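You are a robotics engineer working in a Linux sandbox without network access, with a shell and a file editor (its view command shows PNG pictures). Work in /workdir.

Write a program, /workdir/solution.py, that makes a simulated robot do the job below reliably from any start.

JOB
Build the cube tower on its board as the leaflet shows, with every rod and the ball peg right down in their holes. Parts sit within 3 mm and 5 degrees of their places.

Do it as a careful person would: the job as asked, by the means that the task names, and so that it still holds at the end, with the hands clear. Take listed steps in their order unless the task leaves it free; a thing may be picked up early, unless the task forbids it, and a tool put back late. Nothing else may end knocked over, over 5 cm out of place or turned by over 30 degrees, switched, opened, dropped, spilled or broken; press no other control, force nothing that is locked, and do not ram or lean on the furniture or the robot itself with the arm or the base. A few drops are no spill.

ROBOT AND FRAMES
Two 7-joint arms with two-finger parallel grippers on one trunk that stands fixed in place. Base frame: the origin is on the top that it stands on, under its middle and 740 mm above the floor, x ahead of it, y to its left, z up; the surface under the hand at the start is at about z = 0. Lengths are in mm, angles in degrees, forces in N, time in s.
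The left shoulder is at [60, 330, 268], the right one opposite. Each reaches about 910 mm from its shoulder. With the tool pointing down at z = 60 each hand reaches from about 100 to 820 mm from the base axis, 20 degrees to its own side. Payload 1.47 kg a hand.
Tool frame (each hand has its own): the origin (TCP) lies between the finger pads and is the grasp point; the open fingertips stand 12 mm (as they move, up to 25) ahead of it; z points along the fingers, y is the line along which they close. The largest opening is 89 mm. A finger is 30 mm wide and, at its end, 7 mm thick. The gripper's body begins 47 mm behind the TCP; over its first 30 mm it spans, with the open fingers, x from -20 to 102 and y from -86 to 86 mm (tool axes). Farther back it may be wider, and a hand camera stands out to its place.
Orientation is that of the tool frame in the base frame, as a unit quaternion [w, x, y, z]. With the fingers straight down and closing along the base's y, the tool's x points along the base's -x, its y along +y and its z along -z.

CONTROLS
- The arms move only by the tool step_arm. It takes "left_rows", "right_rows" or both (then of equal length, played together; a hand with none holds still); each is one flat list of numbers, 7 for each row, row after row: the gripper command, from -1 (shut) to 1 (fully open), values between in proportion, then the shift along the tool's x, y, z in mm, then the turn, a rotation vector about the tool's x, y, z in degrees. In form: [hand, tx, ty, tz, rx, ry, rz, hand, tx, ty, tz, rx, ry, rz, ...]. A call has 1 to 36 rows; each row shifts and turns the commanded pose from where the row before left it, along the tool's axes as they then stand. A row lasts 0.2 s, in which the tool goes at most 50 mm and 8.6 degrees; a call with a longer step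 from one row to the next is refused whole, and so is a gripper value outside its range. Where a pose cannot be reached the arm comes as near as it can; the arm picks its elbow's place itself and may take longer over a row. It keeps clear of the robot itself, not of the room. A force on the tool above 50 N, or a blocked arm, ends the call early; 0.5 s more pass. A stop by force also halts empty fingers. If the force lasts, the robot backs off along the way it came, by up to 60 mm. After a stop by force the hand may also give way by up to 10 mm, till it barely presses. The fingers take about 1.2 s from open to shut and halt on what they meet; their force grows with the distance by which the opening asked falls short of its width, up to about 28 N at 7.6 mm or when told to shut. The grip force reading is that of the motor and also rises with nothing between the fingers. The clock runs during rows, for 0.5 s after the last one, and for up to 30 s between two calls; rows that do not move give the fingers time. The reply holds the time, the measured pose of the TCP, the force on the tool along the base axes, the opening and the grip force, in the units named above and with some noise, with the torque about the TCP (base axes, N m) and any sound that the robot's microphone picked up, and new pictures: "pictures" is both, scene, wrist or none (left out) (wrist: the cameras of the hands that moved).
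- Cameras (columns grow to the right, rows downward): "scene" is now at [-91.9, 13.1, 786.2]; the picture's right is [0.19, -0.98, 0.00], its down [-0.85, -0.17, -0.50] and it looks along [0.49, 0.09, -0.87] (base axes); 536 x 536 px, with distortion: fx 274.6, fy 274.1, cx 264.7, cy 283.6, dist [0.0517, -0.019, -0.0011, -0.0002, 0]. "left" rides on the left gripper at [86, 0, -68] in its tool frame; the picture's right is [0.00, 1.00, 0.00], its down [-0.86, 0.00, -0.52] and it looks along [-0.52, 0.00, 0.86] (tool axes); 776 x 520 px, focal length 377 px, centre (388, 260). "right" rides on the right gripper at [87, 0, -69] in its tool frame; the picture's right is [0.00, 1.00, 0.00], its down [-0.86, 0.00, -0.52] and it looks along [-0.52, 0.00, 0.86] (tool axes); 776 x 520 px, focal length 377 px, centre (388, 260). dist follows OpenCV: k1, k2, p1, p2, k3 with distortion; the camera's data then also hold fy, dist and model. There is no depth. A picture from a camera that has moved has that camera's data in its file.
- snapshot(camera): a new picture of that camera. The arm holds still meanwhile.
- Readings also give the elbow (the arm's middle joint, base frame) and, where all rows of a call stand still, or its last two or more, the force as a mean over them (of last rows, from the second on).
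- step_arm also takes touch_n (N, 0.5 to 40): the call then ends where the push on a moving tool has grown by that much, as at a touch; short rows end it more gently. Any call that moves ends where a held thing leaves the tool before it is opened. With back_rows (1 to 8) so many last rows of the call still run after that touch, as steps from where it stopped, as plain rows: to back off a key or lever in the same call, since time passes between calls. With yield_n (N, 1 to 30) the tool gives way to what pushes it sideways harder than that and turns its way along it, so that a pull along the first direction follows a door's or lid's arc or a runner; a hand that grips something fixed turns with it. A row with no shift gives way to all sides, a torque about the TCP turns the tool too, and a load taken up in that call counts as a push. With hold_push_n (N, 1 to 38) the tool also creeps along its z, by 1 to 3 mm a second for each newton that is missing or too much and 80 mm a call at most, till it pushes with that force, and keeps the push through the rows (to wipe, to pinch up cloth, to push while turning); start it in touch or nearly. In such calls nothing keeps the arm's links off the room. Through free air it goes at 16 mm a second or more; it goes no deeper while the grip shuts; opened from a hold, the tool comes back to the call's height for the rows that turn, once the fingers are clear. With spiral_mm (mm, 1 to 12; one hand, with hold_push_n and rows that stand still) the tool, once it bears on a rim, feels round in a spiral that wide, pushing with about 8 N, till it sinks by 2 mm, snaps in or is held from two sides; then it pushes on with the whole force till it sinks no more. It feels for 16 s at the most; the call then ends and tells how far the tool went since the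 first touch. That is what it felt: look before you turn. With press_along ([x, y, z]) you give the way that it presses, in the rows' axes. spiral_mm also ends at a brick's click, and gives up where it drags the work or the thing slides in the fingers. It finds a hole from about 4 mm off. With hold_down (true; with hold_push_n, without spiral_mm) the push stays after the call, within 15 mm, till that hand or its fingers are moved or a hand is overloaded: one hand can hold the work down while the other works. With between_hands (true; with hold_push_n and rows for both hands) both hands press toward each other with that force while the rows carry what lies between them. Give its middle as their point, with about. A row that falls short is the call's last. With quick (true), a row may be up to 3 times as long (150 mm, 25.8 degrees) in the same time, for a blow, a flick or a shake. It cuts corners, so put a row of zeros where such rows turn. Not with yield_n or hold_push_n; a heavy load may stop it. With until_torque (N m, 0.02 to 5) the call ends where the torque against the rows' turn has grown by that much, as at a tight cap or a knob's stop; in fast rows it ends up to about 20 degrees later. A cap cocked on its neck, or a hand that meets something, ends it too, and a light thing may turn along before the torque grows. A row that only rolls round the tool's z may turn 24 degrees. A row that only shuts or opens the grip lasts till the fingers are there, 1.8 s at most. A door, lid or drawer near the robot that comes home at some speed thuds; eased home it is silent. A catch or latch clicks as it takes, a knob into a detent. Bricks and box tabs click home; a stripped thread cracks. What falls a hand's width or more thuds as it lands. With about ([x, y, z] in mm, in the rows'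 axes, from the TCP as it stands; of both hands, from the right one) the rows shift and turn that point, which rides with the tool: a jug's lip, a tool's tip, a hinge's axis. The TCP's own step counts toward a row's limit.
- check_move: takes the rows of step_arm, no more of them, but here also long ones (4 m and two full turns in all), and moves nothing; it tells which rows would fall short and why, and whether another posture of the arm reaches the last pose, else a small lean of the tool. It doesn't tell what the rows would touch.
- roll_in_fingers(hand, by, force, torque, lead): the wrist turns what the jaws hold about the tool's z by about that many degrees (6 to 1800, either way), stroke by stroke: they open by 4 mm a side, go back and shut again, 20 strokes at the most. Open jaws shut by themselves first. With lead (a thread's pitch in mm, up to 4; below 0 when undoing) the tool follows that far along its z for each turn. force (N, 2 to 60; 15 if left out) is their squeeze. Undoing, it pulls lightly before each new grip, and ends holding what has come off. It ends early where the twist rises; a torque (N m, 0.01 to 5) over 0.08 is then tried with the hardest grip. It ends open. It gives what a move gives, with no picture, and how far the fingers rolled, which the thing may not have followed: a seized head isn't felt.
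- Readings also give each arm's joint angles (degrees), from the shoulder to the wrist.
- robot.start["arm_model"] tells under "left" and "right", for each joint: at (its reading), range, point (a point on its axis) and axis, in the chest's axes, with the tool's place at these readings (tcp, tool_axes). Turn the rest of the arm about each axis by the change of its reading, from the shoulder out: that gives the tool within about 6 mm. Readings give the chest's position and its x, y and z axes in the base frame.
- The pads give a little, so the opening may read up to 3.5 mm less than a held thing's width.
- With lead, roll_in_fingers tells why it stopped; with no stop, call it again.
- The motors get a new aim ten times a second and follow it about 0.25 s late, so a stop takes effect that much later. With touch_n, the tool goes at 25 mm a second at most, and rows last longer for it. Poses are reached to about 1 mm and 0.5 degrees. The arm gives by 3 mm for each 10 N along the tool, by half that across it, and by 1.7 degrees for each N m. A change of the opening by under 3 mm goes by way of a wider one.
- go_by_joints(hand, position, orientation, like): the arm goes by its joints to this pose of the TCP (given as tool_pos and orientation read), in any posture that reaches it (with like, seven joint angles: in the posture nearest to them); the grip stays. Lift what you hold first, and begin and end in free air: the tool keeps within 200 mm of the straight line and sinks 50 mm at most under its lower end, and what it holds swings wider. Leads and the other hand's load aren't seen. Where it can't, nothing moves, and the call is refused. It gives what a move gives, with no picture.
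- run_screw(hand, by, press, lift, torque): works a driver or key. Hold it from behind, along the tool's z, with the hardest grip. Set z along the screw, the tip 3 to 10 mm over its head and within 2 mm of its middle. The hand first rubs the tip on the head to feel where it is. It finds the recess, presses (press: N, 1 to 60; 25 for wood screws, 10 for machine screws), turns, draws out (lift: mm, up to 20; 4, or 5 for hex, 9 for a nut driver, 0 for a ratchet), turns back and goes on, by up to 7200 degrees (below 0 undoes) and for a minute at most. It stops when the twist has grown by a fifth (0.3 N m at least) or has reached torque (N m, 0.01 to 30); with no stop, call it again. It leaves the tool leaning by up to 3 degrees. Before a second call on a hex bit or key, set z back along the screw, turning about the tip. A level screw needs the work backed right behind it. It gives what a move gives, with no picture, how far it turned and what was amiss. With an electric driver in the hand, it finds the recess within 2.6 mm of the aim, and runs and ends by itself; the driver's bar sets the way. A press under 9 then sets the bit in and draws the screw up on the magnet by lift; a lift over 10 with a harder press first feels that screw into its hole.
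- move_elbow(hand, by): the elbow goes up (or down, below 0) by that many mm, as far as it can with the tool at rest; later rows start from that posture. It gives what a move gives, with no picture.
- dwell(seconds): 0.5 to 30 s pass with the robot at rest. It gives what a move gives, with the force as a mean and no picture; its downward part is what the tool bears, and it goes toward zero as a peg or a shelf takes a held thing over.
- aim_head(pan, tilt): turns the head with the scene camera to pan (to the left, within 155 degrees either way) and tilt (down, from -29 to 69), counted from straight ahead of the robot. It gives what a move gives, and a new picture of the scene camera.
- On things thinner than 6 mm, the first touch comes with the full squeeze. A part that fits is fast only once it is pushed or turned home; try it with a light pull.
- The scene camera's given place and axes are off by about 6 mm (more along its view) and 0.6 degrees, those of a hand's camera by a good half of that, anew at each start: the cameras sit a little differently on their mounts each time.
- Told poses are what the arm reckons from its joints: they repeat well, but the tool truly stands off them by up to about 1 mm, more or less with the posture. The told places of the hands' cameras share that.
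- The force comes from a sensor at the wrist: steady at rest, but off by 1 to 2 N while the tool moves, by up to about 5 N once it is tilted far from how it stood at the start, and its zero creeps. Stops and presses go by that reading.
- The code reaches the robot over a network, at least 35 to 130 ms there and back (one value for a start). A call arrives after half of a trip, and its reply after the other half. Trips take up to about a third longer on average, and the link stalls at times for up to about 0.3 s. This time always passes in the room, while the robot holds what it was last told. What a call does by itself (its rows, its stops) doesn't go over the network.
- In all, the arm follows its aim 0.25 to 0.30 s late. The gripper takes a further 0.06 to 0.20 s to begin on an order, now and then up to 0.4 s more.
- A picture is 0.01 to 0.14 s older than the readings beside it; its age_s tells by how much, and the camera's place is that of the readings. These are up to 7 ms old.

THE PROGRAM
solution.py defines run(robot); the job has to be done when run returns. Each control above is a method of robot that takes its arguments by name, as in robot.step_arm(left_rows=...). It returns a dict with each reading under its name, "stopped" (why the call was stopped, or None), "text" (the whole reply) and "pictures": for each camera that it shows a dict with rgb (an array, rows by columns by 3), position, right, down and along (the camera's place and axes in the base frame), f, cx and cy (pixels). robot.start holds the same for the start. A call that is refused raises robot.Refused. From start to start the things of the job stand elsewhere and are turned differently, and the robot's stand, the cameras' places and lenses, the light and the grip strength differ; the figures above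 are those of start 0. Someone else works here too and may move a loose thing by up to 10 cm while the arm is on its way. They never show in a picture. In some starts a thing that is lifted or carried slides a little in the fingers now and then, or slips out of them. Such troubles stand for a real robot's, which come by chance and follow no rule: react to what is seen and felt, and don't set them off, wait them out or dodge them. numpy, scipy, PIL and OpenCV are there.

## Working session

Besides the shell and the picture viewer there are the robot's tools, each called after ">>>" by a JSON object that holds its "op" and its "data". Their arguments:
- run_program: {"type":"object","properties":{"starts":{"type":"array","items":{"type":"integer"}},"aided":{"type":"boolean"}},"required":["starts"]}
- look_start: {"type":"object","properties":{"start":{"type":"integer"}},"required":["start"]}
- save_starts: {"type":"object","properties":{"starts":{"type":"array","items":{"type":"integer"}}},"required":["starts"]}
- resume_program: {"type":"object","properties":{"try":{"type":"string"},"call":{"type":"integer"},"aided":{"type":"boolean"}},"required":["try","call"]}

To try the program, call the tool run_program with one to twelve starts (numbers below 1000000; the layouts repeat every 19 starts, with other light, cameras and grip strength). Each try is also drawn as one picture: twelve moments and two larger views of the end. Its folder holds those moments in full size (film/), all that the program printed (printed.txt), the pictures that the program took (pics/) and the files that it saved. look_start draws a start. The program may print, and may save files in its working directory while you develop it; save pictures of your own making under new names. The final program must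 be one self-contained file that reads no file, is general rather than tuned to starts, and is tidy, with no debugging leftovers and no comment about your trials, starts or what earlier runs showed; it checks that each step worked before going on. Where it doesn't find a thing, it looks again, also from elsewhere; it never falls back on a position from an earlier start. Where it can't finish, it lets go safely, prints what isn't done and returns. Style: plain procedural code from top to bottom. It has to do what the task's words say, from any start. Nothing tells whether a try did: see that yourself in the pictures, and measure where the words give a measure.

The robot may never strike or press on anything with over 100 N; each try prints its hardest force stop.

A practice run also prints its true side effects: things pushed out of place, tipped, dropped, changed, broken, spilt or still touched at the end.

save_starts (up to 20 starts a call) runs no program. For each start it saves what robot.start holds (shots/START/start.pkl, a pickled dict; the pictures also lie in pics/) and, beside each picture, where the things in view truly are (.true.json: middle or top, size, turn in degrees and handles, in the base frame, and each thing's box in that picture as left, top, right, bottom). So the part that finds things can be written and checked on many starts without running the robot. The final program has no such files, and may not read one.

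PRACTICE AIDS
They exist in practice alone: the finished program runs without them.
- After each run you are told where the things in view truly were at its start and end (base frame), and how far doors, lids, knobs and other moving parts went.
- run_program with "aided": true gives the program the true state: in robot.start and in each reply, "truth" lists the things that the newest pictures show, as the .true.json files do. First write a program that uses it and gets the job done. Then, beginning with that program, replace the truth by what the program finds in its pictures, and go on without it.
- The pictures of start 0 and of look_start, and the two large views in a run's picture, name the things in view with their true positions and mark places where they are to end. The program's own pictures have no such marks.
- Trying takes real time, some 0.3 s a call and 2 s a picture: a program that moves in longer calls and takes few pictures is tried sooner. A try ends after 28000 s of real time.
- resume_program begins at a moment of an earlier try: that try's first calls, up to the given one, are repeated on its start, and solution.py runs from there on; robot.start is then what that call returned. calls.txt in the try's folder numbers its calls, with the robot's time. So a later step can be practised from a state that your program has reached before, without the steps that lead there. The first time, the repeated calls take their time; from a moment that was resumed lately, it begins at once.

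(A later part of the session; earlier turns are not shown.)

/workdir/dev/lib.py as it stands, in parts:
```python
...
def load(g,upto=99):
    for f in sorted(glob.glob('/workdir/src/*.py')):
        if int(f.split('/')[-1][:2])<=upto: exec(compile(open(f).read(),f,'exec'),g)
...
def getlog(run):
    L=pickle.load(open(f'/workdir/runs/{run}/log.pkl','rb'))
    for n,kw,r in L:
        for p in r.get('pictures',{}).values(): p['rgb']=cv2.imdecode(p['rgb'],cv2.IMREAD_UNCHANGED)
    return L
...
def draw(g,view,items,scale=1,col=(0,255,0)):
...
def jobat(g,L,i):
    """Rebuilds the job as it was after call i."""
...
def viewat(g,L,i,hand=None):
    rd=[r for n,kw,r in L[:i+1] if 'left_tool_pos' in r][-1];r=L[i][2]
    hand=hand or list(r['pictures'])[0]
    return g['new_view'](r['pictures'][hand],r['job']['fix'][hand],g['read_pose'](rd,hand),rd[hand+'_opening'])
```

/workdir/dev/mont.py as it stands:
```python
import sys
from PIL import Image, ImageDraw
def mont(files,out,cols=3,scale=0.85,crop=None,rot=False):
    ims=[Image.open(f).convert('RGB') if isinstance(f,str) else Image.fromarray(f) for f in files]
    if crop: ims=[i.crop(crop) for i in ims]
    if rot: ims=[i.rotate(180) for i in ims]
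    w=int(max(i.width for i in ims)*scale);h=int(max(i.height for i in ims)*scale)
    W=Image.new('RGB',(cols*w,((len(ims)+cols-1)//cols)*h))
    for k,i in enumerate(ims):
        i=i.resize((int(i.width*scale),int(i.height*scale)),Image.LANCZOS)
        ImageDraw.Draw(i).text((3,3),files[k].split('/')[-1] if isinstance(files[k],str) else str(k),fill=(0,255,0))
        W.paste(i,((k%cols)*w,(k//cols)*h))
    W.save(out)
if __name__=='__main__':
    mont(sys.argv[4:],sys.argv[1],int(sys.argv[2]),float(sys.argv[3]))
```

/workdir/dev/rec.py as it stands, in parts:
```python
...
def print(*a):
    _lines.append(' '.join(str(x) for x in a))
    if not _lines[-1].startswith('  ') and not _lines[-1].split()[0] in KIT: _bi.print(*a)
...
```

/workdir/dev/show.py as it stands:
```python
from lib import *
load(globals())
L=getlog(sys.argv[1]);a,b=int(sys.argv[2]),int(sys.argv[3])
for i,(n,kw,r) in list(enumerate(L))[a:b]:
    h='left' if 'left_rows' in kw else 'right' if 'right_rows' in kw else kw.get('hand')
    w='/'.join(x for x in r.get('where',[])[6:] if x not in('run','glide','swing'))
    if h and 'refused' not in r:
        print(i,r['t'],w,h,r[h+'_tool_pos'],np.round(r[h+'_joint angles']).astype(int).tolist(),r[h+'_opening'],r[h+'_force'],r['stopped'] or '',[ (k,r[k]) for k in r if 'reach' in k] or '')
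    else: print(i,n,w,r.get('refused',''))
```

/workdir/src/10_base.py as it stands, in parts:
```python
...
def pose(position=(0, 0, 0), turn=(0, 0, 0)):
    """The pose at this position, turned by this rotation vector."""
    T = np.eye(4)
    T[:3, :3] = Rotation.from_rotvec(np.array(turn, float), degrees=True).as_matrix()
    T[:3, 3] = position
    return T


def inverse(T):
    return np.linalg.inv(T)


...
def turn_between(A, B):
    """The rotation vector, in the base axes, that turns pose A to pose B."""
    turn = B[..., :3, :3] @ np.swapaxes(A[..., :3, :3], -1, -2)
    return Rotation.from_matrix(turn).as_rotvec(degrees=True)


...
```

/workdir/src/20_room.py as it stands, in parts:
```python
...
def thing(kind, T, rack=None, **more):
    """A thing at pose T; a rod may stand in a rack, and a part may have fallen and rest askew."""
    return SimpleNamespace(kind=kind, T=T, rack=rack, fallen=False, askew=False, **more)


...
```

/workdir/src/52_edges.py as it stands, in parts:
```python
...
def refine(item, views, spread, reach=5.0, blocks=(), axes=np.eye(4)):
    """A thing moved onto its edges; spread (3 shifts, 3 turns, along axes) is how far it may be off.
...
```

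>>> {"op": "run_program", "data": {"starts": [114,115,116,117,118,119,120,121,122,123]}}

```text
start 114: the program ran to its end; ended at 495 s after 322 calls; force stops 0; side effects: none; picture: runs/014_start114/film.png
truly, at the start (base frame, mm): silver rod middle [290.0, 278.0, 32.0], turned -95.0 degrees; silver rod middle [286.0, 234.0, 32.0], turned -95.0 degrees; silver rod middle [282.0, 190.0, 32.0], turned -95.0 degrees; silver rod middle [334.0, 274.0, 32.0], turned -95.0 degrees; silver rod middle [330.0, 230.0, 32.0], turned -95.0 degrees; silver rod middle [326.0, 186.0, 32.0], turned -95.0 degrees; red three-cube link middle [489.0, -64.0, 14.0], turned -76.0 degrees; red three-cube link middle [488.0, -213.0, 14.0], turned 121.0 degrees; silver rod middle [249.0, -208.0, 32.0], turned -94.0 degrees; red three-cube link middle [427.0, 214.0, 14.0], turned -91.0 degrees; brown cube middle [321.0, 371.0, 14.0], turned -44.0 degrees; yellow ball peg middle [385.0, -286.0, 21.0], turned 34.0 degrees; leaflet middle [660.0, 5.0, 133.0], turned -92.0 degrees; tower board middle [335.0, 20.0, 10.0], turned -90.0 degrees; rod rack middle [308.0, 232.0, 10.0], turned -95.0 degrees; rod rack middle [275.0, -166.0, 10.0], turned -94.0 degrees
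truly, at the end (base frame, mm): silver rod middle [336.0, 20.0, 195.0], turned -120.0 degrees; silver rod middle [285.0, -30.0, 33.0], turned -120.0 degrees; brown two-cube link middle [385.0, 20.0, 60.0], turned 90.0 degrees; brown two-cube link middle [285.0, 20.0, 60.0], turned 90.0 degrees; silver rod middle [285.0, 70.0, 87.0], turned -119.0 degrees; silver rod middle [285.0, 70.0, 33.0], turned -100.0 degrees; silver rod middle [385.0, 70.0, 33.0], turned -80.0 degrees; silver rod middle [385.0, 70.0, 87.0], turned -80.0 degrees; red three-cube link middle [335.0, 70.0, 114.0], turned 180.0 degrees; red three-cube link middle [336.0, 20.0, 168.0], turned -90.0 degrees; red three-cube link middle [335.0, -30.0, 114.0], turned 0.0 degrees; brown cube middle [336.0, 20.0, 222.0], turned -180.0 degrees; yellow ball peg middle [336.0, 19.0, 245.0], turned 86.0 degrees; rod rack middle [308.0, 232.0, 10.0], turned -95.0 degrees; rod rack middle [275.0, -166.0, 10.0], turned -94.0 degrees
The tower is built.
real 670 s, cpu 32 s, calls 323

start 115: the program ran to its end; ended at 1239 s after 690 calls; force stops 0; side effects: none; picture: runs/014_start115/film.png
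truly, at the start (base frame, mm): silver rod middle [237.0, 297.0, 32.0], turned -97.0 degrees; silver rod middle [231.0, 253.0, 32.0], turned -97.0 degrees; brown two-cube link middle [365.0, 332.0, 14.0], turned 105.0 degrees; brown two-cube link middle [498.0, 168.0, 14.0], turned 66.0 degrees; silver rod middle [171.0, -122.0, 32.0], turned -87.0 degrees; silver rod middle [173.0, -166.0, 32.0], turned -87.0 degrees; red three-cube link middle [501.0, -35.0, 14.0], turned -52.0 degrees; red three-cube link middle [557.0, -264.0, 14.0], turned -132.0 degrees; silver rod middle [175.0, -210.0, 32.0], turned -87.0 degrees; silver rod middle [215.0, -120.0, 32.0], turned -87.0 degrees; red three-cube link middle [152.0, 30.0, 14.0], turned -103.0 degrees; silver rod middle [217.0, -164.0, 32.0], turned -87.0 degrees; brown cube middle [521.0, 332.0, 14.0], turned -41.0 degrees; yellow ball peg middle [219.0, -208.0, 29.0], turned -87.0 degrees; tower board middle [335.0, 20.0, 10.0], turned -90.0 degrees; rod rack middle [253.0, 251.0, 10.0], turned -97.0 degrees
truly, at the end (base frame, mm): brown two-cube link middle [285.0, 20.0, 60.0], turned 90.0 degrees; brown two-cube link middle [385.0, 20.0, 60.0], turned -90.0 degrees; red three-cube link middle [335.0, 70.0, 114.0], turned 0.0 degrees; red three-cube link middle [335.0, 20.0, 168.0], turned -90.0 degrees; red three-cube link middle [335.0, -30.0, 114.0], turned 0.0 degrees; silver rod middle [285.0, -30.0, 33.0], turned -79.0 degrees; brown cube middle [338.0, 21.0, 222.0], turned -88.0 degrees; rod rack middle [252.0, 251.0, 10.0], turned -97.0 degrees; rod rack middle [194.0, -165.0, 10.0], turned -86.0 degrees
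Trying again: the rod slipped out of the fingers
Trying again: stopped in row 1 (right hand): the held thing left the tool; the commanded pose is now the measured one
Trying again: it found no way there; nothing moved
Trying again: the red link slipped out of the fingers
Trying again: stopped in row 2 (right hand): the held thing left the tool; the commanded pose is now the measured one
Trying again: the red link does not seem to sit in its place
Trying again: the red link slipped out of the fingers
Trying again: stopped in row 1 (left hand): the held thing left the tool; the commanded pose is now the measured one
Trying again: the ball peg does not seem to sit in its place
Trying again: no ball peg can be gripped
Trying again: no ball peg can be gripped
Trying again: no ball peg can be gripped
Trying again: no ball peg can be gripped
Trying again: no ball peg can be gripped
Trying again: no ball peg can be gripped
Trying again: no ball peg can be gripped
Trying again: no ball peg can be gripped
Trying again: no ball peg can be gripped
Trying again: no ball peg can be gripped
Trying again: no ball peg can be gripped
Not done; still to put in: ball peg
real 1622 s, cpu 190 s, calls 691

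start 116: the program ran to its end; ended at 497 s after 322 calls; force stops 0; side effects: none; picture: runs/014_start116/film.png
truly, at the start (base frame, mm): silver rod middle [214.0, 166.0, 32.0], turned -122.0 degrees; silver rod middle [191.0, 128.0, 32.0], turned -122.0 degrees; silver rod middle [168.0, 91.0, 32.0], turned -122.0 degrees; silver rod middle [251.0, 143.0, 32.0], turned -122.0 degrees; brown two-cube link middle [358.0, 188.0, 14.0], turned 106.0 degrees; brown two-cube link middle [444.0, 192.0, 14.0], turned -77.0 degrees; silver rod middle [228.0, 105.0, 32.0], turned -122.0 degrees; silver rod middle [205.0, 68.0, 32.0], turned -122.0 degrees; silver rod middle [200.0, -241.0, 32.0], turned -69.0 degrees; silver rod middle [216.0, -282.0, 32.0], turned -69.0 degrees; red three-cube link middle [358.0, -304.0, 14.0], turned -80.0 degrees; red three-cube link middle [446.0, -281.0, 14.0], turned -65.0 degrees; silver rod middle [232.0, -323.0, 32.0], turned -69.0 degrees; silver rod middle [241.0, -225.0, 32.0], turned -69.0 degrees; red three-cube link middle [448.0, -106.0, 14.0], turned -138.0 degrees; silver rod middle [257.0, -266.0, 32.0], turned -69.0 degrees
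truly, at the end (base frame, mm): silver rod middle [235.0, -130.0, 87.0], turned -120.0 degrees; silver rod middle [235.0, -130.0, 33.0], turned -120.0 degrees; brown two-cube link middle [335.0, -80.0, 60.0], turned 90.0 degrees; brown two-cube link middle [235.0, -80.0, 60.0], turned -90.0 degrees; silver rod middle [335.0, -130.0, 33.0], turned -120.0 degrees; red three-cube link middle [286.0, -80.0, 168.0], turned 90.0 degrees; red three-cube link middle [285.0, -130.0, 114.0], turned 0.0 degrees; red three-cube link middle [285.0, -30.0, 114.0], turned 180.0 degrees; brown cube middle [286.0, -80.0, 222.0], turned 0.0 degrees; yellow ball peg middle [285.0, -80.0, 245.0], turned -60.0 degrees; rod rack middle [237.0, -273.0, 10.0], turned -69.0 degrees; rod rack middle [209.0, 117.0, 10.0], turned -122.0 degrees
The tower is built.
real 689 s, cpu 43 s, calls 323

start 117: the program ran to its end; ended at 525 s after 331 calls; force stops 0; side effects: none; picture: runs/014_start117/film.png
truly, at the start (base frame, mm): silver rod middle [275.0, 154.0, 32.0], turned -102.0 degrees; silver rod middle [266.0, 111.0, 32.0], turned -102.0 degrees; silver rod middle [257.0, 68.0, 32.0], turned -102.0 degrees; silver rod middle [318.0, 145.0, 32.0], turned -102.0 degrees; brown two-cube link middle [241.0, 311.0, 14.0], turned 42.0 degrees; brown two-cube link middle [424.0, 108.0, 14.0], turned -40.0 degrees; silver rod middle [309.0, 102.0, 32.0], turned -102.0 degrees; silver rod middle [300.0, 59.0, 32.0], turned -102.0 degrees; silver rod middle [257.0, -233.0, 32.0], turned -96.0 degrees; silver rod middle [252.0, -277.0, 32.0], turned -96.0 degrees; red three-cube link middle [422.0, -296.0, 14.0], turned -74.0 degrees; red three-cube link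 middle [521.0, -311.0, 14.0], turned -71.0 degrees; silver rod middle [248.0, -320.0, 32.0], turned -96.0 degrees; silver rod middle [301.0, -238.0, 32.0], turned -96.0 degrees; red three-cube link middle [490.0, -48.0, 14.0], turned 83.0 degrees; silver rod middle [296.0, -281.0, 32.0], turned -96.0 degrees
truly, at the end (base frame, mm): silver rod middle [385.0, -130.0, 33.0], turned -101.0 degrees; brown two-cube link middle [285.0, -80.0, 60.0], turned -90.0 degrees; brown two-cube link middle [385.0, -80.0, 60.0], turned -90.0 degrees; silver rod middle [385.0, -30.0, 87.0], turned -100.0 degrees; silver rod middle [285.0, -30.0, 87.0], turned -80.0 degrees; red three-cube link middle [335.0, -130.0, 114.0], turned 0.0 degrees; red three-cube link middle [336.0, -80.0, 168.0], turned 90.0 degrees; silver rod middle [335.0, -80.0, 195.0], turned -80.0 degrees; silver rod middle [285.0, -130.0, 33.0], turned -80.0 degrees; red three-cube link middle [335.0, -30.0, 114.0], turned 0.0 degrees; silver rod middle [285.0, -130.0, 87.0], turned -60.0 degrees; brown cube middle [335.0, -80.0, 222.0], turned -90.0 degrees; yellow ball peg middle [335.0, -80.0, 245.0], turned 37.0 degrees; rod rack middle [274.0, -279.0, 10.0], turned -96.0 degrees; rod rack middle [287.0, 106.0, 10.0], turned -102.0 degrees
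Trying again: no free way for the right hand
The tower is built.
real 700 s, cpu 38 s, calls 332

start 118: the program ran to its end; ended at 499 s after 328 calls; force stops 0; side effects: none; picture: runs/014_start118/film.png
truly, at the start (base frame, mm): silver rod middle [313.0, 144.0, 32.0], turned -94.0 degrees; silver rod middle [310.0, 100.0, 32.0], turned -94.0 degrees; silver rod middle [307.0, 57.0, 32.0], turned -94.0 degrees; silver rod middle [357.0, 141.0, 32.0], turned -94.0 degrees; brown two-cube link middle [281.0, 321.0, 14.0], turned -19.0 degrees; brown two-cube link middle [473.0, 76.0, 14.0], turned 22.0 degrees; silver rod middle [354.0, 97.0, 32.0], turned -94.0 degrees; silver rod middle [351.0, 53.0, 32.0], turned -94.0 degrees; silver rod middle [304.0, -220.0, 32.0], turned -111.0 degrees; silver rod middle [288.0, -261.0, 32.0], turned -111.0 degrees; red three-cube link middle [540.0, -408.0, 14.0], turned 176.0 degrees; red three-cube link middle [488.0, -290.0, 14.0], turned -151.0 degrees; silver rod middle [272.0, -302.0, 32.0], turned -111.0 degrees; silver rod middle [345.0, -236.0, 32.0], turned -111.0 degrees; red three-cube link middle [497.0, -169.0, 14.0], turned -51.0 degrees; silver rod middle [329.0, -277.0, 32.0], turned -111.0 degrees
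truly, at the end (base frame, mm): silver rod middle [336.0, -80.0, 195.0], turned -120.0 degrees; brown two-cube link middle [285.0, -80.0, 60.0], turned -90.0 degrees; brown two-cube link middle [385.0, -80.0, 60.0], turned -90.0 degrees; silver rod middle [386.0, -30.0, 87.0], turned -100.0 degrees; silver rod middle [286.0, -30.0, 87.0], turned -60.0 degrees; red three-cube link middle [336.0, -80.0, 168.0], turned -90.0 degrees; red three-cube link middle [335.0, -130.0, 114.0], turned -180.0 degrees; silver rod middle [285.0, -129.0, 33.0], turned -80.0 degrees; red three-cube link middle [336.0, -30.0, 114.0], turned 0.0 degrees; brown cube middle [336.0, -80.0, 222.0], turned 0.0 degrees; yellow ball peg middle [335.0, -80.0, 245.0], turned -83.0 degrees; rod rack middle [309.0, -269.0, 10.0], turned -111.0 degrees; rod rack middle [332.0, 99.0, 10.0], turned -94.0 degrees
The tower is built.
real 657 s, cpu 30 s, calls 329

start 119: the program ran to its end; ended at 525 s after 328 calls; force stops 0; side effects: none; picture: runs/014_start119/film.png
truly, at the start (base frame, mm): silver rod middle [409.0, 146.0, 32.0], turned -107.0 degrees; silver rod middle [395.0, 104.0, 32.0], turned -107.0 degrees; silver rod middle [382.0, 62.0, 32.0], turned -107.0 degrees; silver rod middle [451.0, 132.0, 32.0], turned -107.0 degrees; brown two-cube link middle [282.0, 140.0, 14.0], turned 106.0 degrees; brown two-cube link middle [586.0, 124.0, 14.0], turned -136.0 degrees; silver rod middle [437.0, 91.0, 32.0], turned -107.0 degrees; silver rod middle [424.0, 49.0, 32.0], turned -107.0 degrees; silver rod middle [246.0, -326.0, 32.0], turned -115.0 degrees; silver rod middle [227.0, -366.0, 32.0], turned -115.0 degrees; red three-cube link middle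 [448.0, -348.0, 14.0], turned -65.0 degrees; red three-cube link middle [388.0, -500.0, 14.0], turned -145.0 degrees; silver rod middle [208.0, -406.0, 32.0], turned -115.0 degrees; silver rod middle [286.0, -345.0, 32.0], turned -115.0 degrees; red three-cube link middle [487.0, -110.0, 14.0], turned -89.0 degrees; silver rod middle [267.0, -385.0, 32.0], turned -115.0 degrees
truly, at the end (base frame, mm): silver rod middle [335.0, -130.0, 195.0], turned -140.0 degrees; brown two-cube link middle [285.0, -130.0, 60.0], turned 90.0 degrees; brown two-cube link middle [385.0, -130.0, 60.0], turned 90.0 degrees; silver rod middle [385.0, -80.0, 87.0], turned -140.0 degrees; silver rod middle [285.0, -80.0, 87.0], turned -61.0 degrees; red three-cube link middle [335.0, -181.0, 114.0], turned 0.0 degrees; red three-cube link middle [335.0, -130.0, 168.0], turned -90.0 degrees; silver rod middle [285.0, -180.0, 33.0], turned -80.0 degrees; red three-cube link middle [335.0, -81.0, 114.0], turned 180.0 degrees; silver rod middle [285.0, -181.0, 87.0], turned -61.0 degrees; brown cube middle [335.0, -130.0, 222.0], turned -90.0 degrees; yellow ball peg middle [335.0, -130.0, 245.0], turned -62.0 degrees; rod rack middle [416.0, 97.0, 10.0], turned -107.0 degrees; rod rack middle [247.0, -375.0, 10.0], turned -115.0 degrees
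The tower is built.
real 687 s, cpu 43 s, calls 329

start 120: the program ran to its end; ended at 563 s after 350 calls; force stops 0; side effects: none; picture: runs/014_start120/film.png
truly, at the start (base frame, mm): silver rod middle [109.0, 35.0, 32.0], turned -93.0 degrees; silver rod middle [106.0, -9.0, 32.0], turned -93.0 degrees; silver rod middle [153.0, 32.0, 32.0], turned -93.0 degrees; brown two-cube link middle [82.0, 196.0, 14.0], turned -161.0 degrees; brown two-cube link middle [485.0, 173.0, 14.0], turned 43.0 degrees; silver rod middle [150.0, -12.0, 32.0], turned -93.0 degrees; silver rod middle [147.0, -56.0, 32.0], turned -93.0 degrees; silver rod middle [203.0, -296.0, 32.0], turned -67.0 degrees; silver rod middle [220.0, -337.0, 32.0], turned -67.0 degrees; red three-cube link middle [395.0, -376.0, 14.0], turned 93.0 degrees; red three-cube link middle [489.0, -485.0, 14.0], turned -124.0 degrees; silver rod middle [237.0, -377.0, 32.0], turned -67.0 degrees; silver rod middle [243.0, -279.0, 32.0], turned -67.0 degrees; red three-cube link middle [435.0, -84.0, 14.0], turned 81.0 degrees; silver rod middle [260.0, -320.0, 32.0], turned -67.0 degrees; brown cube middle [288.0, 238.0, 14.0], turned -76.0 degrees
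truly, at the end (base frame, mm): silver rod middle [235.0, -80.0, 87.0], turned -40.0 degrees; silver rod middle [235.0, -180.0, 87.0], turned -60.0 degrees; silver rod middle [235.0, -180.0, 33.0], turned -100.0 degrees; brown two-cube link middle [235.0, -130.0, 60.0], turned 90.0 degrees; brown two-cube link middle [335.0, -130.0, 60.0], turned -90.0 degrees; silver rod middle [335.0, -80.0, 33.0], turned -121.0 degrees; silver rod middle [335.0, -180.0, 33.0], turned -140.0 degrees; silver rod middle [335.0, -80.0, 87.0], turned -120.0 degrees; red three-cube link middle [285.0, -180.0, 114.0], turned -180.0 degrees; red three-cube link middle [285.0, -130.0, 168.0], turned -90.0 degrees; silver rod middle [285.0, -130.0, 195.0], turned -20.0 degrees; silver rod middle [235.0, -80.0, 33.0], turned -60.0 degrees; red three-cube link middle [285.0, -80.0, 114.0], turned 0.0 degrees; brown cube middle [285.0, -130.0, 222.0], turned -180.0 degrees; yellow ball peg middle [285.0, -130.0, 245.0], turned 57.0 degrees; rod rack middle [240.0, -328.0, 10.0], turned -67.0 degrees
Trying again: the brown link has to be gripped another way
The tower is built.
real 753 s, cpu 47 s, calls 351

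start 121: the program ran to its end; ended at 551 s after 337 calls; force stops 0; side effects: none; picture: runs/014_start121/film.png
truly, at the start (base frame, mm): silver rod middle [150.0, 185.0, 32.0], turned -60.0 degrees; silver rod middle [171.0, 146.0, 32.0], turned -60.0 degrees; silver rod middle [193.0, 108.0, 32.0], turned -60.0 degrees; silver rod middle [188.0, 206.0, 32.0], turned -60.0 degrees; brown two-cube link middle [198.0, 290.0, 14.0], turned 6.0 degrees; brown two-cube link middle [386.0, 189.0, 14.0], turned -148.0 degrees; silver rod middle [210.0, 168.0, 32.0], turned -60.0 degrees; silver rod middle [231.0, 130.0, 32.0], turned -60.0 degrees; silver rod middle [301.0, -249.0, 32.0], turned -78.0 degrees; silver rod middle [311.0, -292.0, 32.0], turned -78.0 degrees; red three-cube link middle [192.0, -223.0, 14.0], turned 98.0 degrees; red three-cube link middle [495.0, -399.0, 14.0], turned 81.0 degrees; silver rod middle [320.0, -335.0, 32.0], turned -78.0 degrees; silver rod middle [344.0, -240.0, 32.0], turned -78.0 degrees; red three-cube link middle [475.0, -5.0, 14.0], turned 87.0 degrees; silver rod middle [354.0, -283.0, 32.0], turned -78.0 degrees
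truly, at the end (base frame, mm): silver rod middle [285.0, -80.0, 87.0], turned -80.0 degrees; brown two-cube link middle [285.0, -30.0, 60.0], turned 90.0 degrees; brown two-cube link middle [385.0, -31.0, 60.0], turned 90.0 degrees; silver rod middle [285.0, -80.0, 33.0], turned -99.0 degrees; silver rod middle [285.0, 20.0, 87.0], turned -40.0 degrees; red three-cube link middle [335.0, -80.0, 114.0], turned 180.0 degrees; red three-cube link middle [336.0, -30.0, 168.0], turned -90.0 degrees; silver rod middle [336.0, -30.0, 195.0], turned -40.0 degrees; silver rod middle [385.0, 19.0, 87.0], turned -60.0 degrees; red three-cube link middle [335.0, 20.0, 114.0], turned 0.0 degrees; brown cube middle [336.0, -30.0, 222.0], turned 0.0 degrees; yellow ball peg middle [336.0, -30.0, 245.0], turned 15.0 degrees; rod rack middle [331.0, -287.0, 10.0], turned -79.0 degrees; rod rack middle [190.0, 157.0, 10.0], turned -60.0 degrees
The tower is built.
real 708 s, cpu 41 s, calls 338

start 122: the program ran to its end; ended at 590 s after 374 calls; force stops 0; side effects: none; picture: runs/014_start122/film.png
truly, at the start (base frame, mm): silver rod middle [298.0, 255.0, 32.0], turned -100.0 degrees; silver rod middle [291.0, 211.0, 32.0], turned -100.0 degrees; silver rod middle [284.0, 168.0, 32.0], turned -100.0 degrees; silver rod middle [342.0, 247.0, 32.0], turned -100.0 degrees; brown two-cube link middle [412.0, 351.0, 14.0], turned 23.0 degrees; brown two-cube link middle [461.0, 269.0, 14.0], turned 10.0 degrees; silver rod middle [334.0, 204.0, 32.0], turned -100.0 degrees; silver rod middle [327.0, 160.0, 32.0], turned -100.0 degrees; silver rod middle [316.0, -128.0, 32.0], turned -95.0 degrees; silver rod middle [312.0, -172.0, 32.0],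 turned -95.0 degrees; red three-cube link middle [186.0, -204.0, 14.0], turned 23.0 degrees; red three-cube link middle [433.0, -306.0, 14.0], turned 79.0 degrees; silver rod middle [308.0, -216.0, 32.0], turned -95.0 degrees; silver rod middle [359.0, -132.0, 32.0], turned -95.0 degrees; red three-cube link middle [462.0, -161.0, 14.0], turned 86.0 degrees; silver rod middle [356.0, -175.0, 32.0], turned -95.0 degrees
truly, at the end (base frame, mm): brown two-cube link middle [285.0, 20.0, 60.0], turned -90.0 degrees; brown two-cube link middle [385.0, 20.0, 60.0], turned -90.0 degrees; red three-cube link middle [336.0, -30.0, 114.0], turned 0.0 degrees; red three-cube link middle [336.0, 20.0, 168.0], turned 90.0 degrees; silver rod middle [285.0, -30.0, 33.0], turned -60.0 degrees; red three-cube link middle [335.0, 70.0, 114.0], turned 0.0 degrees; silver rod middle [286.0, -30.0, 87.0], turned -60.0 degrees; brown cube middle [336.0, 20.0, 222.0], turned 0.0 degrees; yellow ball peg middle [336.0, 20.0, 245.0], turned -106.0 degrees; rod rack middle [334.0, -174.0, 10.0], turned -95.0 degrees; rod rack middle [313.0, 207.0, 10.0], turned -99.0 degrees
Trying again: the brown link is no longer where it was
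Trying again: the rod slipped out of the fingers
Trying again: stopped in row 1 (left hand): the held thing left the tool; the commanded pose is now the measured one
Trying again: the fingers did not close on the rod
The tower is built.
real 802 s, cpu 45 s, calls 375

start 123: the program ran to its end; ended at 510 s after 323 calls; force stops 0; side effects: none; picture: runs/014_start123/film.png
truly, at the start (base frame, mm): silver rod middle [360.0, 172.0, 32.0], turned -96.0 degrees; silver rod middle [356.0, 128.0, 32.0], turned -96.0 degrees; silver rod middle [351.0, 84.0, 32.0], turned -96.0 degrees; silver rod middle [404.0, 167.0, 32.0], turned -96.0 degrees; brown two-cube link middle [263.0, 312.0, 14.0], turned 147.0 degrees; brown two-cube link middle [527.0, 282.0, 14.0], turned 173.0 degrees; silver rod middle [399.0, 123.0, 32.0], turned -96.0 degrees; silver rod middle [394.0, 80.0, 32.0], turned -96.0 degrees; silver rod middle [327.0, -226.0, 32.0], turned -102.0 degrees; silver rod middle [318.0, -269.0, 32.0], turned -102.0 degrees; red three-cube link middle [116.0, -152.0, 14.0], turned 69.0 degrees; red three-cube link middle [513.0, -286.0, 14.0], turned 70.0 degrees; silver rod middle [309.0, -312.0, 32.0], turned -102.0 degrees; silver rod middle [370.0, -235.0, 32.0], turned -102.0 degrees; red three-cube link middle [506.0, -20.0, 14.0], turned 75.0 degrees; silver rod middle [361.0, -278.0, 32.0], turned -102.0 degrees
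truly, at the end (base frame, mm): silver rod middle [336.0, -80.0, 195.0], turned -120.0 degrees; silver rod middle [286.0, -130.0, 87.0], turned -120.0 degrees; silver rod middle [286.0, -130.0, 33.0], turned -120.0 degrees; brown two-cube link middle [286.0, -80.0, 60.0], turned 90.0 degrees; brown two-cube link middle [386.0, -80.0, 60.0], turned 90.0 degrees; silver rod middle [286.0, -30.0, 87.0], turned -120.0 degrees; silver rod middle [386.0, -30.0, 87.0], turned -79.0 degrees; red three-cube link middle [336.0, -80.0, 168.0], turned 90.0 degrees; red three-cube link middle [336.0, -130.0, 114.0], turned 0.0 degrees; red three-cube link middle [336.0, -30.0, 114.0], turned 0.0 degrees; brown cube middle [336.0, -80.0, 222.0], turned 0.0 degrees; yellow ball peg middle [336.0, -81.0, 245.0], turned -79.0 degrees; rod rack middle [377.0, 126.0, 10.0], turned -96.0 degrees; rod rack middle [340.0, -274.0, 10.0], turned -102.0 degrees
Trying again: no free way for the right hand
The tower is built.
real 658 s, cpu 32 s, calls 324
```

```bash
cd /workdir; sed -n '1,200p' runs/014_start115/lines.txt | cut -c1-130 | awk 'NR>28' | head -120
```

```text
   built [ 0.1  0.4 -0.8] [ 0.8 -0.2  0. ] 0.91 1.0
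brown left 0 [364.5 332.3  14. ] 186.7 5
   load [-0.5 -0.9 -0.4] [0.  0.4 0.1] [0.88, 0.73, 0.48]
   seat [-0.1 -0.2] 1.0 0.92
   seat [ 0.1 -0.2] 1.0 0.92
      -0.3
   built [ 0.1  0.9 -1. ] [ 0.7 -0.  -0.1] 0.81 1.0
rod right 12 [ 170.8 -166.2   32. ] 212.0 15
   load [-0.1  0.5  0.8] [-0.8 -0.5  0. ] [0.9, 0.55, 0.5]
   seat [-0.3 -0.6] 0.76 0.93
      0.7
   built [-0.7 -0.2 -0.5] [-0.9  0.2  0. ] 0.7 1.0
rod right 0 [223.4 209.5  32. ] 236.5 15
Trying again: the rod slipped out of the fingers
Trying again: stopped in row 1 (right hand): the held thing left the tool; the commanded pose is now the measured one
  fallen rod [359.1  29.4  25. ] 90 False 0.72
rod left 80 [359.1  29.4  25. ] 272.2 131
Trying again: it found no way there; nothing moved
   load [-0.2 -0.2 -1.2] [-0.9  0.5  0. ] [0.72, 0.68, 0.53]
   seat [ 0.9 -0.2] 0.79 0.56
      -2.2
   built [ 0.5 -0.3 -1.9] [-0.9 -0.3 -0. ] 0.61 1.0
rod left 12 [273.1 247.3  32. ] 305.8 11
   load [ 0.  -0.5 -0.3] [ 0.7 -0.9 -0. ] [0.9, 0.49, 0.47]
   seat [ 0.4 -0. ] 0.8 0.97
      -0.3
   built [ 0.6 -0.1 -0.8] [-0.4  1.3  0. ] 0.78 1.0
rod right 24 [ 174.6 -210.1   32. ] 333.9 20
   load [0.  0.  0.5] [-0.3 -0.7 -0. ] [0.95, 0.61, 0.43]
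   seat [-1.2 -1.2] 0.86 0.78
      0.0
   built [-1.2 -1.2 -1.2] [ 1.7 -1.   0. ] 0.72 1.0
red right 0 [500.6 -35.   14. ] 359.1 4
   load [-0.9  0.4  0.1] [ 0.1  0.3 -0.2] [0.91, 0.53, 0.23]
   seat [-0.8 -0.6] 0.85 0.87
   seat [-0.3 -0.4] 0.58 1.0
      -0.0
   built [-0.8  0.3 -0.6] [ 0.4  0.8 -0.6] 0.8 1.0
red left 0 [149.9  30.6  14. ] 385.5 7
   load [-0.4 -0.5 -0.2] [ 0.5  0.3 -0.1] [0.84, 0.55, 0.3]
   seat [-1.2  0.7] 0.8 0.86
   seat [ 0.3 -0.4] 0.78 1.0
      -0.5
   built [-0.1 -0.  -0.8] [0.2 0.5 0.5] 0.81 1.0
rod right 12 [229.7 253.3  32. ] 416.1 9
   load [ 0.  -0.2  0.9] [ 0.4 -0.1 -0. ] [0.68, 0.66, 0.5]
   seat [-0.2  0.1] 0.77 0.92
      0.5
   built [-0.3  0.7 -0.1] [-1.7 -0.1  0. ] 0.76 1.0
rod left 12 [278.2 291.2  32. ] 446.3 14
   load [ 0.2 -0.3 -0. ] [-0.1 -1.   0. ] [0.85, 0.52, 0.47]
   seat [-0.   0.3] 0.95 1.0
      -0.2
   built [ 0.1 -0.1 -0. ] [ 1.2  0.7 -0. ] 0.65 1.0
red right 0 [ 556.9 -262.7   14. ] 473.2 5
Trying again: the red link slipped out of the fingers
Trying again: stopped in row 2 (right hand): the held thing left the tool; the commanded pose is now the measured one
  fallen red [ 556.9 -262.4   14. ] 0 False 0.87
red right 0 [ 556.9 -262.4   14. ] 502.4 7
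   load [ 4.7 -0.1 -4.3] [ 0.2 -3.6 -0.3] [0.19, 0.23, 0.31]
   seat [-0.4 -0.6] 0.96 0.62
   seat [0.3 0.5] 0.61 1.0
      -4.6
   built [0.5 0.2 0.1] [-3.5 -0.3  0. ] 0.14 1.0
Trying again: the red link does not seem to sit in its place
red left 0 [333.6 209.   14. ] 548.7 5
Trying again: the red link slipped out of the fingers
Trying again: stopped in row 1 (left hand): the held thing left the tool; the commanded pose is now the measured one
  fallen red [333.5 204.7  14. ] 0 False 0.87
red left 0 [333.5 204.7  14. ] 573.9 6
   load [-0.  -0.6 -3.3] [ 0.1  0.3 -0.1] [0.93, 0.93, 0.57]
   seat [0.6 0.8] 0.93 0.64
   seat [-0.1  0. ] 0.85 1.0
      -0.3
   built [ 0.4  0.4 -0.8] [ 0.4 -0.2  0.1] 0.92 1.0
rod right 0 [234.7 297.7  32. ] 606.0 7
   load [0.3 0.1 1.1] [-0.1 -0.8  0. ] [0.74, 0.5, 0.52]
   seat [0.3 0.4] 0.83 0.89
      0.3
   built [0.3 0.9 0.8] [-1.3  1.  -0. ] 0.61 1.0
cube left 0 [520.8 331.6  14. ] 636.9 2
   load [ 0.2 -0.5 -0.5] [ 0.3 -0.1 -0.1] [0.97, 0.97, 0.42]
   seat [0.5 0.5] 0.91 1.0
      -1.3
   built [ 0.8  1.1 -1.7] [-0.8 -0.3 -0.4] 1.0 1.0
peg left 0 [ 217.9 -207.6   38. ] 660.1 13
   load [-0.3 -0.7  0.6] [ 0. -0. -0.] [0.79, 0.28, 0.24]
   seat [-0.5  0.7] 0.88 1.0
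      6.0
      2.3
      1.0
   built [-0.5  0.9  1. ] [-0. -0.  0.] 0.03 1.0
Trying again: the ball peg does not seem to sit in its place
  fallen peg [338.6  71.3  32. ] 76 False 0.98
Trying again: no ball peg can be gripped
  fallen peg [338.4  71.6  32. ] 76 False 0.91
Trying again: no ball peg can be gripped
  fallen peg [338.5  71.4  30. ] 0 False 1.0
Trying again: no ball peg can be gripped
  fallen peg [338.7  71.6  30. ] 0 False 1.0
Trying again: no ball peg can be gripped
  fallen peg [338.3  73.5  40. ] 49 True 0.55
Trying again: no ball peg can be gripped
  fallen peg [338.4  71.3  39. ] 0 False 0.87
Trying again: no ball peg can be gripped
  fallen peg [338.1  75.1  50. ] 0 False 0.53
Trying again: no ball peg can be gripped
  fallen peg [338.4  75.4  50. ] 0 False 0.52
Trying again: no ball peg can be gripped
  fallen peg [341.1  70.6  38. ] 0 True 0.71
Trying again: no ball peg can be gripped
  fallen peg [341.2  70.2  39.2] 46 True 0.66
Trying again: no ball peg can be gripped
  fallen peg [337.7  71.8  32. ] 76 False 0.91
Trying again: no ball peg can be gripped
Not done; still to put in: ball peg
```

View /workdir/runs/014_start115/film.png

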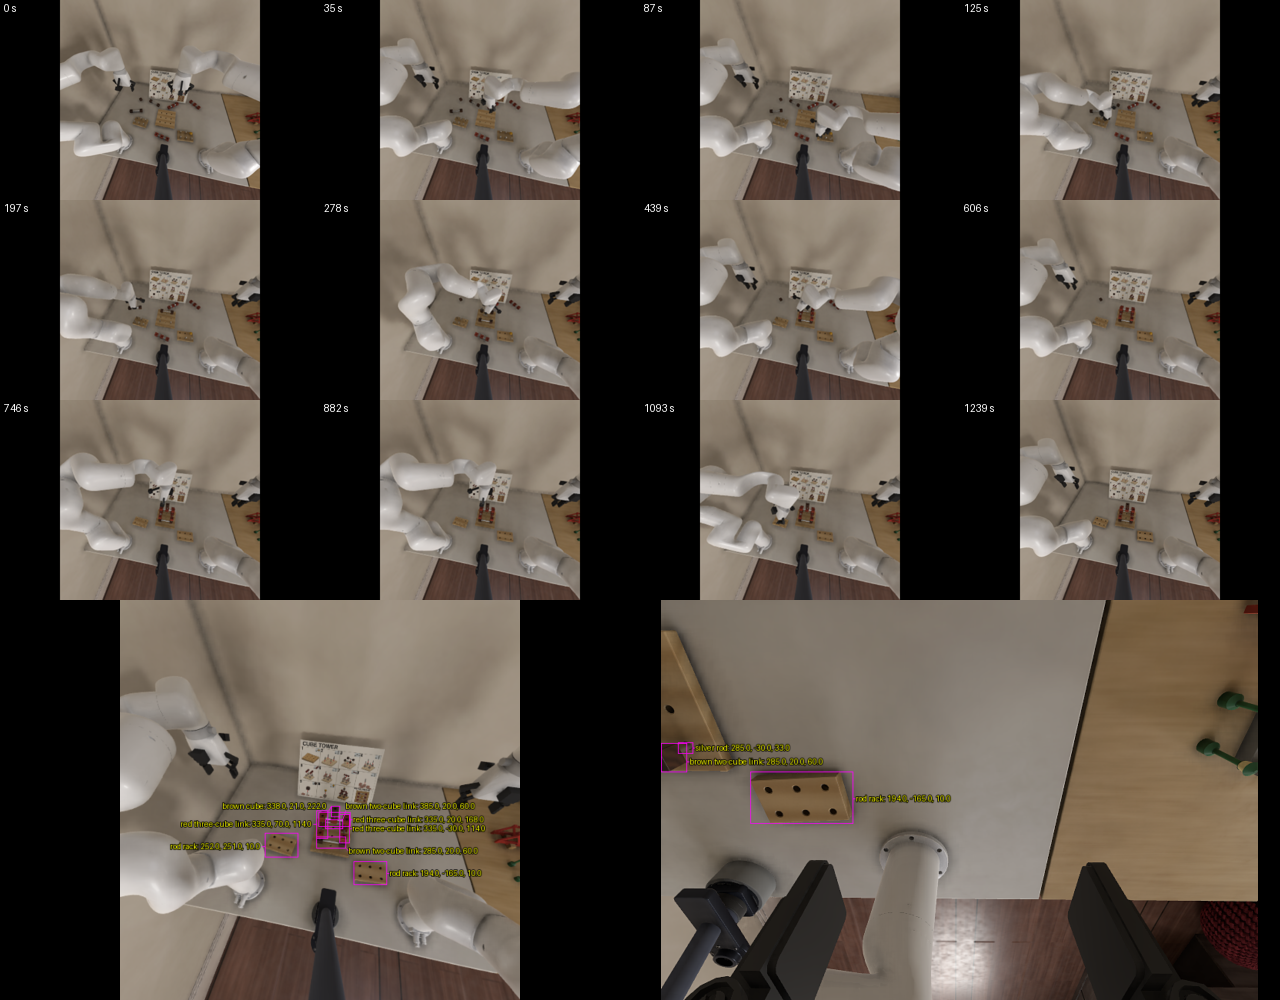

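```bash
cd /workdir/dev; cat > t_115.py <<'E'
from lib import *
load(globals());G=globals()
np.set_printoptions(suppress=True,linewidth=200,precision=1)
L=getlog('014_start115')
ims=[];t=0
for i,(n,kw,r) in enumerate(L):
    t=r.get('t',t)
    if r.get('pictures') and 'job' in r and (502<t<535 or 660<t<700) and ('put_in' in r['where'] or 'confirm' in r['where'] or 'take' in r['where']):
        job=jobat(G,L,i);v=viewat(G,L,i);h=list(r['pictures'])[0];ld=job.arm[h].load
        print(i,t,r['where'][-3:])
        ims.append(draw(G,v,([thing(ld.kind,v.tool@ld.T)] if ld else [])+job.things[2:],1)[100:,130:650])
mont(ims,'/workdir/v/a.png',3,1)
E
python3 t_115.py
```

```text
313 508.3 ['fetch', 'take', 'hand_view']
321 522.9 ['fill', 'put_in', 'hand_view']
326 530.1 ['fill', 'confirm', 'hand_view']
402 660.1 ['fill', 'confirm', 'hand_view']
405 664.2 ['fetch', 'take', 'hand_view']
413 677.0 ['fill', 'put_in', 'hand_view']
422 692.1 ['fill', 'confirm', 'hand_view']
```

View /workdir/v/a.png

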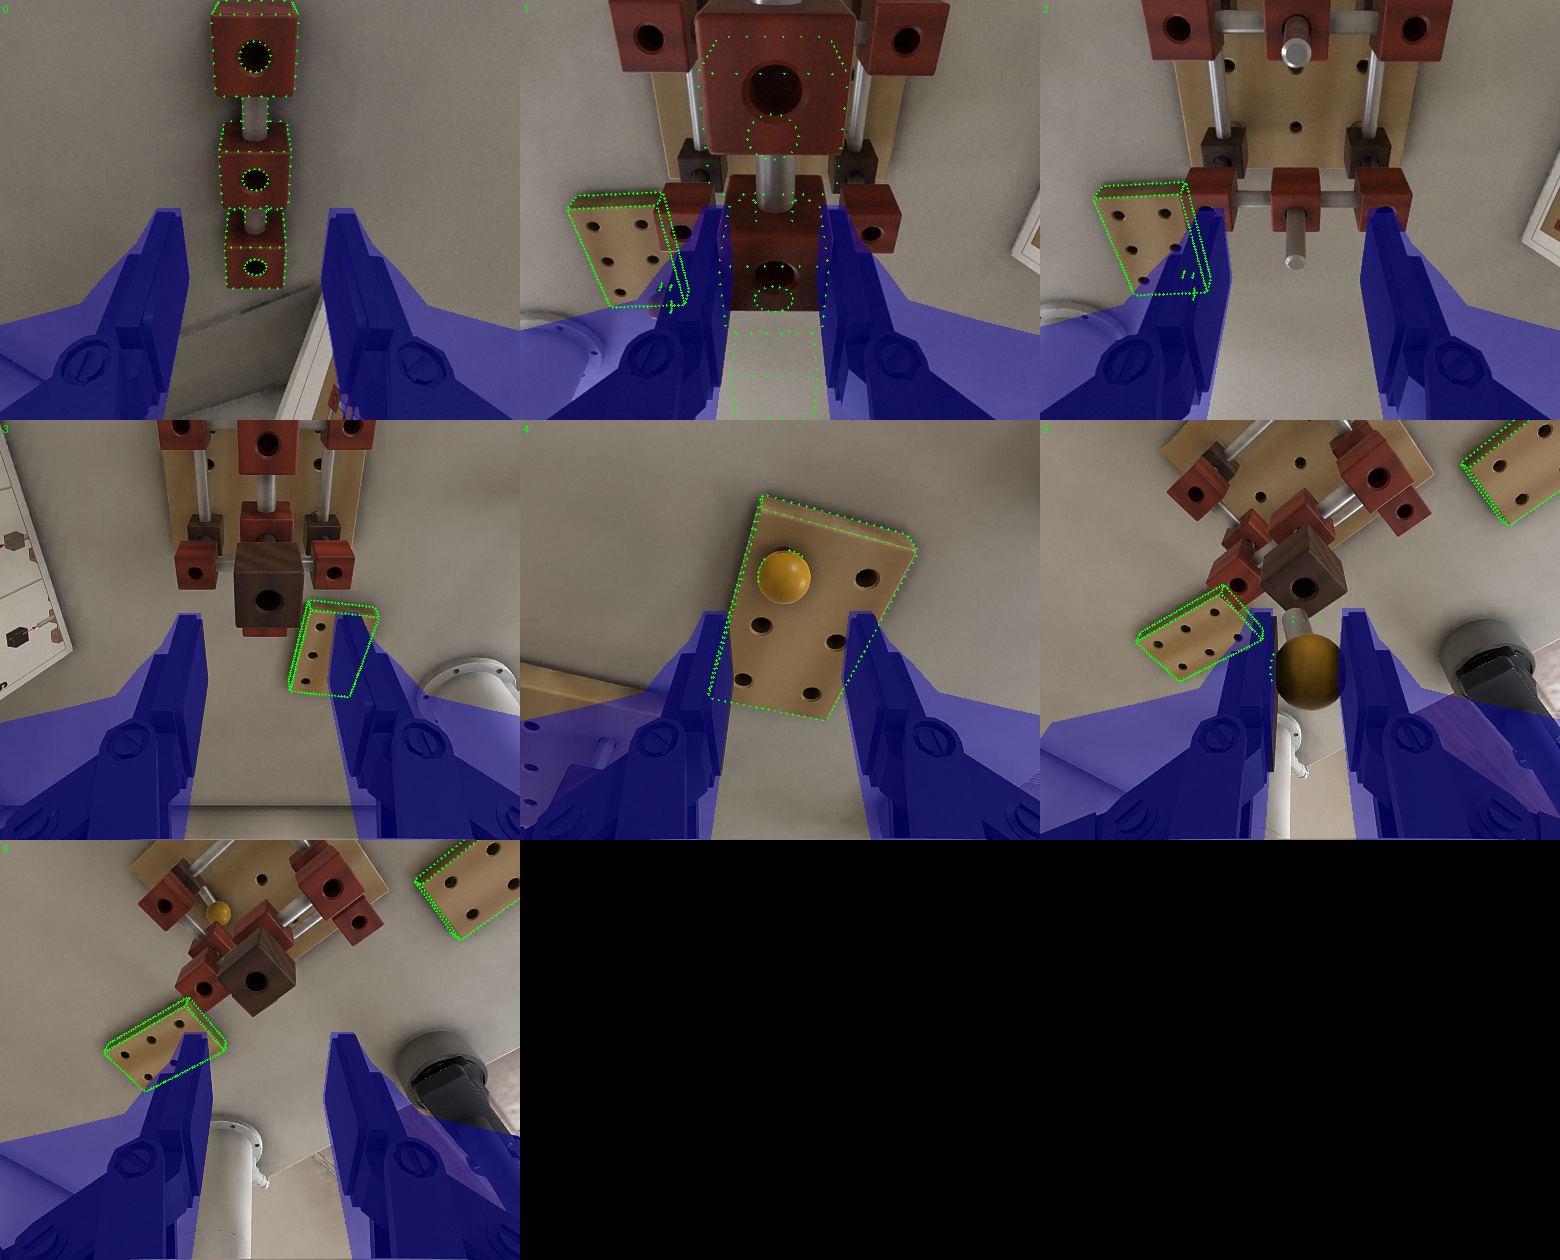

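```bash
cd /workdir/dev; cat > t_115b.py <<'E'
from lib import *
load(globals());G=globals()
np.set_printoptions(suppress=True,linewidth=200,precision=1)
L=getlog('014_start115');ims=[]
i=321;job=jobat(G,L,i);v=viewat(G,L,i);ld=job.arm['right'].load
fits=[]
for x,z,p in product((-8,-4,0,4,8),(0,5,10,15),(-15,-7,0,7,15)):
    T=v.tool@pose((x,0,15+z),(0,p,0))@pose((0,0,-15))@ld.T
    fits.append(refine(thing('red',T),[v],[2,.3,3,.7,3,.5],4,axes=v.tool))
fits.sort(key=lambda f:-f.support)
for f in fits[:4]:
    m=inverse(v.tool)@f.T;print(round(f.support,2),m[:3,3]-ld.T[:3,3],turn_between(ld.T,m))
print(sum(f.support>.7 for f in fits),len(fits))
ims.append(draw(G,v,fits[:1],2)[100:900,500:1100])
i=413;job=jobat(G,L,i);v=viewat(G,L,i);ld=job.arm['left'].load
ims.append(cv2.resize(v.raw['rgb'][240:440,313:463],None,fx=4,fy=4,interpolation=cv2.INTER_CUBIC))
cv2.imwrite('/workdir/v/a.png',np.hstack(ims)[...,::-1])
E
python3 t_115b.py; python3 show.py 014_start115 405 423 | cut -c1-190; cd ../runs; grep -H "   load" 0{08,12,13,14}*/lines.txt | python3 -c "
import sys,re
for l in sys.stdin:
    n=[float(x) for x in re.findall(r'-?\d+\.?\d*',l.split('load')[1])]
    if max(map(abs,n[:3]))>2.2 or max(map(abs,n[3:6]))>2.2 or max(n[6:])<.66: print(l.rstrip())
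"
```

```text
0.59 [ 9.8  0.3 -0. ] [-0.1 -0.4  0.2]
0.59 [10.   0.3 -0.2] [ 0.1 -0.4  0.2]
0.58 [10.   0.3 -0.2] [ 0.1 -0.4  0.2]
0.58 [10.   0.3 -0.2] [ 0.1 -0.4  0.2]
0 100
405 snapshot fetch/take/hand_view 
406 665.3 fetch/take/move_through left [217.9, -208.0, 104.3] [74, 25, 0, 105, 0, 50, 3] 39.7 [0.3, 0.9, 0.4]  
407 668.3 fetch/take/move_through left [218.4, -207.7, 51.2] [73, 30, 0, 106, 0, 43, 4] 39.7 [0.3, 0.5, 0.6]  
408 669.9 fetch/take/set_grip/move_through left [218.4, -207.7, 51.2] [73, 30, 0, 106, 0, 43, 4] 23.0 [0.3, 0.7, 0.5]  
409 671.3 fetch/take/move_through left [218.2, -207.9, 67.3] [73, 29, 1, 106, 0, 45, 4] 23.0 [0.4, 0.9, 0.3]  
410 672.7 fetch/take/move_through left [218.1, -207.7, 109.5] [73, 25, 1, 105, 0, 51, 4] 23.0 [0.4, 0.9, 0.2]  
411 674.9 put_in/travel/move_through left [218.2, -207.4, 236.7] [72, 17, 2, 94, -1, 69, 4] 23.0 [0.2, 0.6, 0.1]  
412 677.0 put_in/travel left [334.7, 18.7, 296.5] [47, -12, 2, 119, 0, 74, 8] 22.7 [0.2, 0.7, 0.4]  
413 snapshot put_in/hand_view 
414 678.9 put_in/lower/move_through left [333.6, 19.2, 285.6] [47, -12, 2, 121, 0, 72, 8] 22.7 [0.3, 0.9, 0.1]  
415 681.1 put_in/lower/move_through left [334.2, 19.7, 273.6] [47, -12, 2, 122, 0, 70, 8] 22.4 [0.3, 0.8, 1.8] stopped in row 8 (left hand): the force on the tool changed by as much as was a
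416 683.7 put_in/lower/twist_in/move_through left [333.6, 19.6, 271.0] [46, -12, 2, 123, 0, 69, 8] 22.4 [0.2, 0.7, 0.7]  
417 685.1 put_in/lower/move_through left [334.1, 19.3, 269.9] [46, -12, 3, 123, 0, 69, 8] 22.4 [0.4, 0.6, 2.7] stopped in row 4 (left hand): the force on the tool changed by as much as was a
418 687.7 put_in/lower/twist_in/move_through left [333.9, 19.0, 269.4] [45, -12, 3, 123, 1, 69, 8] 22.4 [0.4, 1.1, 4.4]  
419 689.0 put_in/lower/move_through left [335.0, 18.6, 268.6] [45, -12, 3, 123, 1, 68, 8] 22.4 [0.4, 1.0, 2.2] stopped in row 4 (left hand): the force on the tool changed by as much as was a
420 690.4 put_in/let_go/set_grip/move_through left [335.1, 18.7, 268.6] [45, -12, 3, 123, 1, 68, 8] 40.0 [0.4, 0.8, 0.2]  
421 692.1 put_in/let_go/move_through left [334.3, 19.3, 318.5] [45, -13, 3, 116, 1, 76, 8] 40.0 [0.4, 0.8, 0.3]  
422 snapshot confirm/hand_view 
008_start31/lines.txt:   load [ 0.1 -1.2  2.6] [ 0.1 -0.6  0. ] [np.float64(0.74), np.float64(0.38), np.float64(0.36)]
008_start31/lines.txt:   load [-0.  -0.2 -4.9] [-0.3  0.   0. ] [np.float64(0.25), np.float64(0.33), np.float64(0.17)]
012_start43/lines.txt:   load [ 0.1 -0.7 -0.3] [ 0.3 -0.4  0. ] [0.64, 0.63, 0.63]
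013_start48/lines.txt:   load [ 0.6 -0.2  2.9] [-0. -0. -0.] [0.86, 0.93, 0.35]
013_start52/lines.txt:   load [-0.  -0.7 -0.3] [ 0.4 -0.2  0. ] [0.65, 0.64, 0.56]
014_start114/lines.txt:   load [-0.5  0.4 -4. ] [ 0.1  0.  -0.3] [0.85, 0.85, 0.55]
014_start114/lines.txt:   load [0.1 0.3 0.1] [-0.1 -2.4  0.1] [0.94, 0.53, 0.38]
014_start115/lines.txt:   load [-0.   0.2  2.3] [-0.2  0.3 -0. ] [0.76, 0.59, 0.38]
014_start115/lines.txt:   load [ 4.7 -0.1 -4.3] [ 0.2 -3.6 -0.3] [0.19, 0.23, 0.31]
014_start115/lines.txt:   load [-0.  -0.6 -3.3] [ 0.1  0.3 -0.1] [0.93, 0.93, 0.57]
014_start122/lines.txt:   load [-0.2 -0.8 -3.7] [0.5 1.3 0. ] [0.72, 0.7, 0.3]
014_start122/lines.txt:   load [-0.7 -0.3 -2.4] [ 0.1 -1.6 -0. ] [0.97, 1.0, 0.25]
014_start123/lines.txt:   load [-0.3 -1.3 -3.6] [ 0.3  0.2 -0.2] [0.83, 0.83, 0.41]
```

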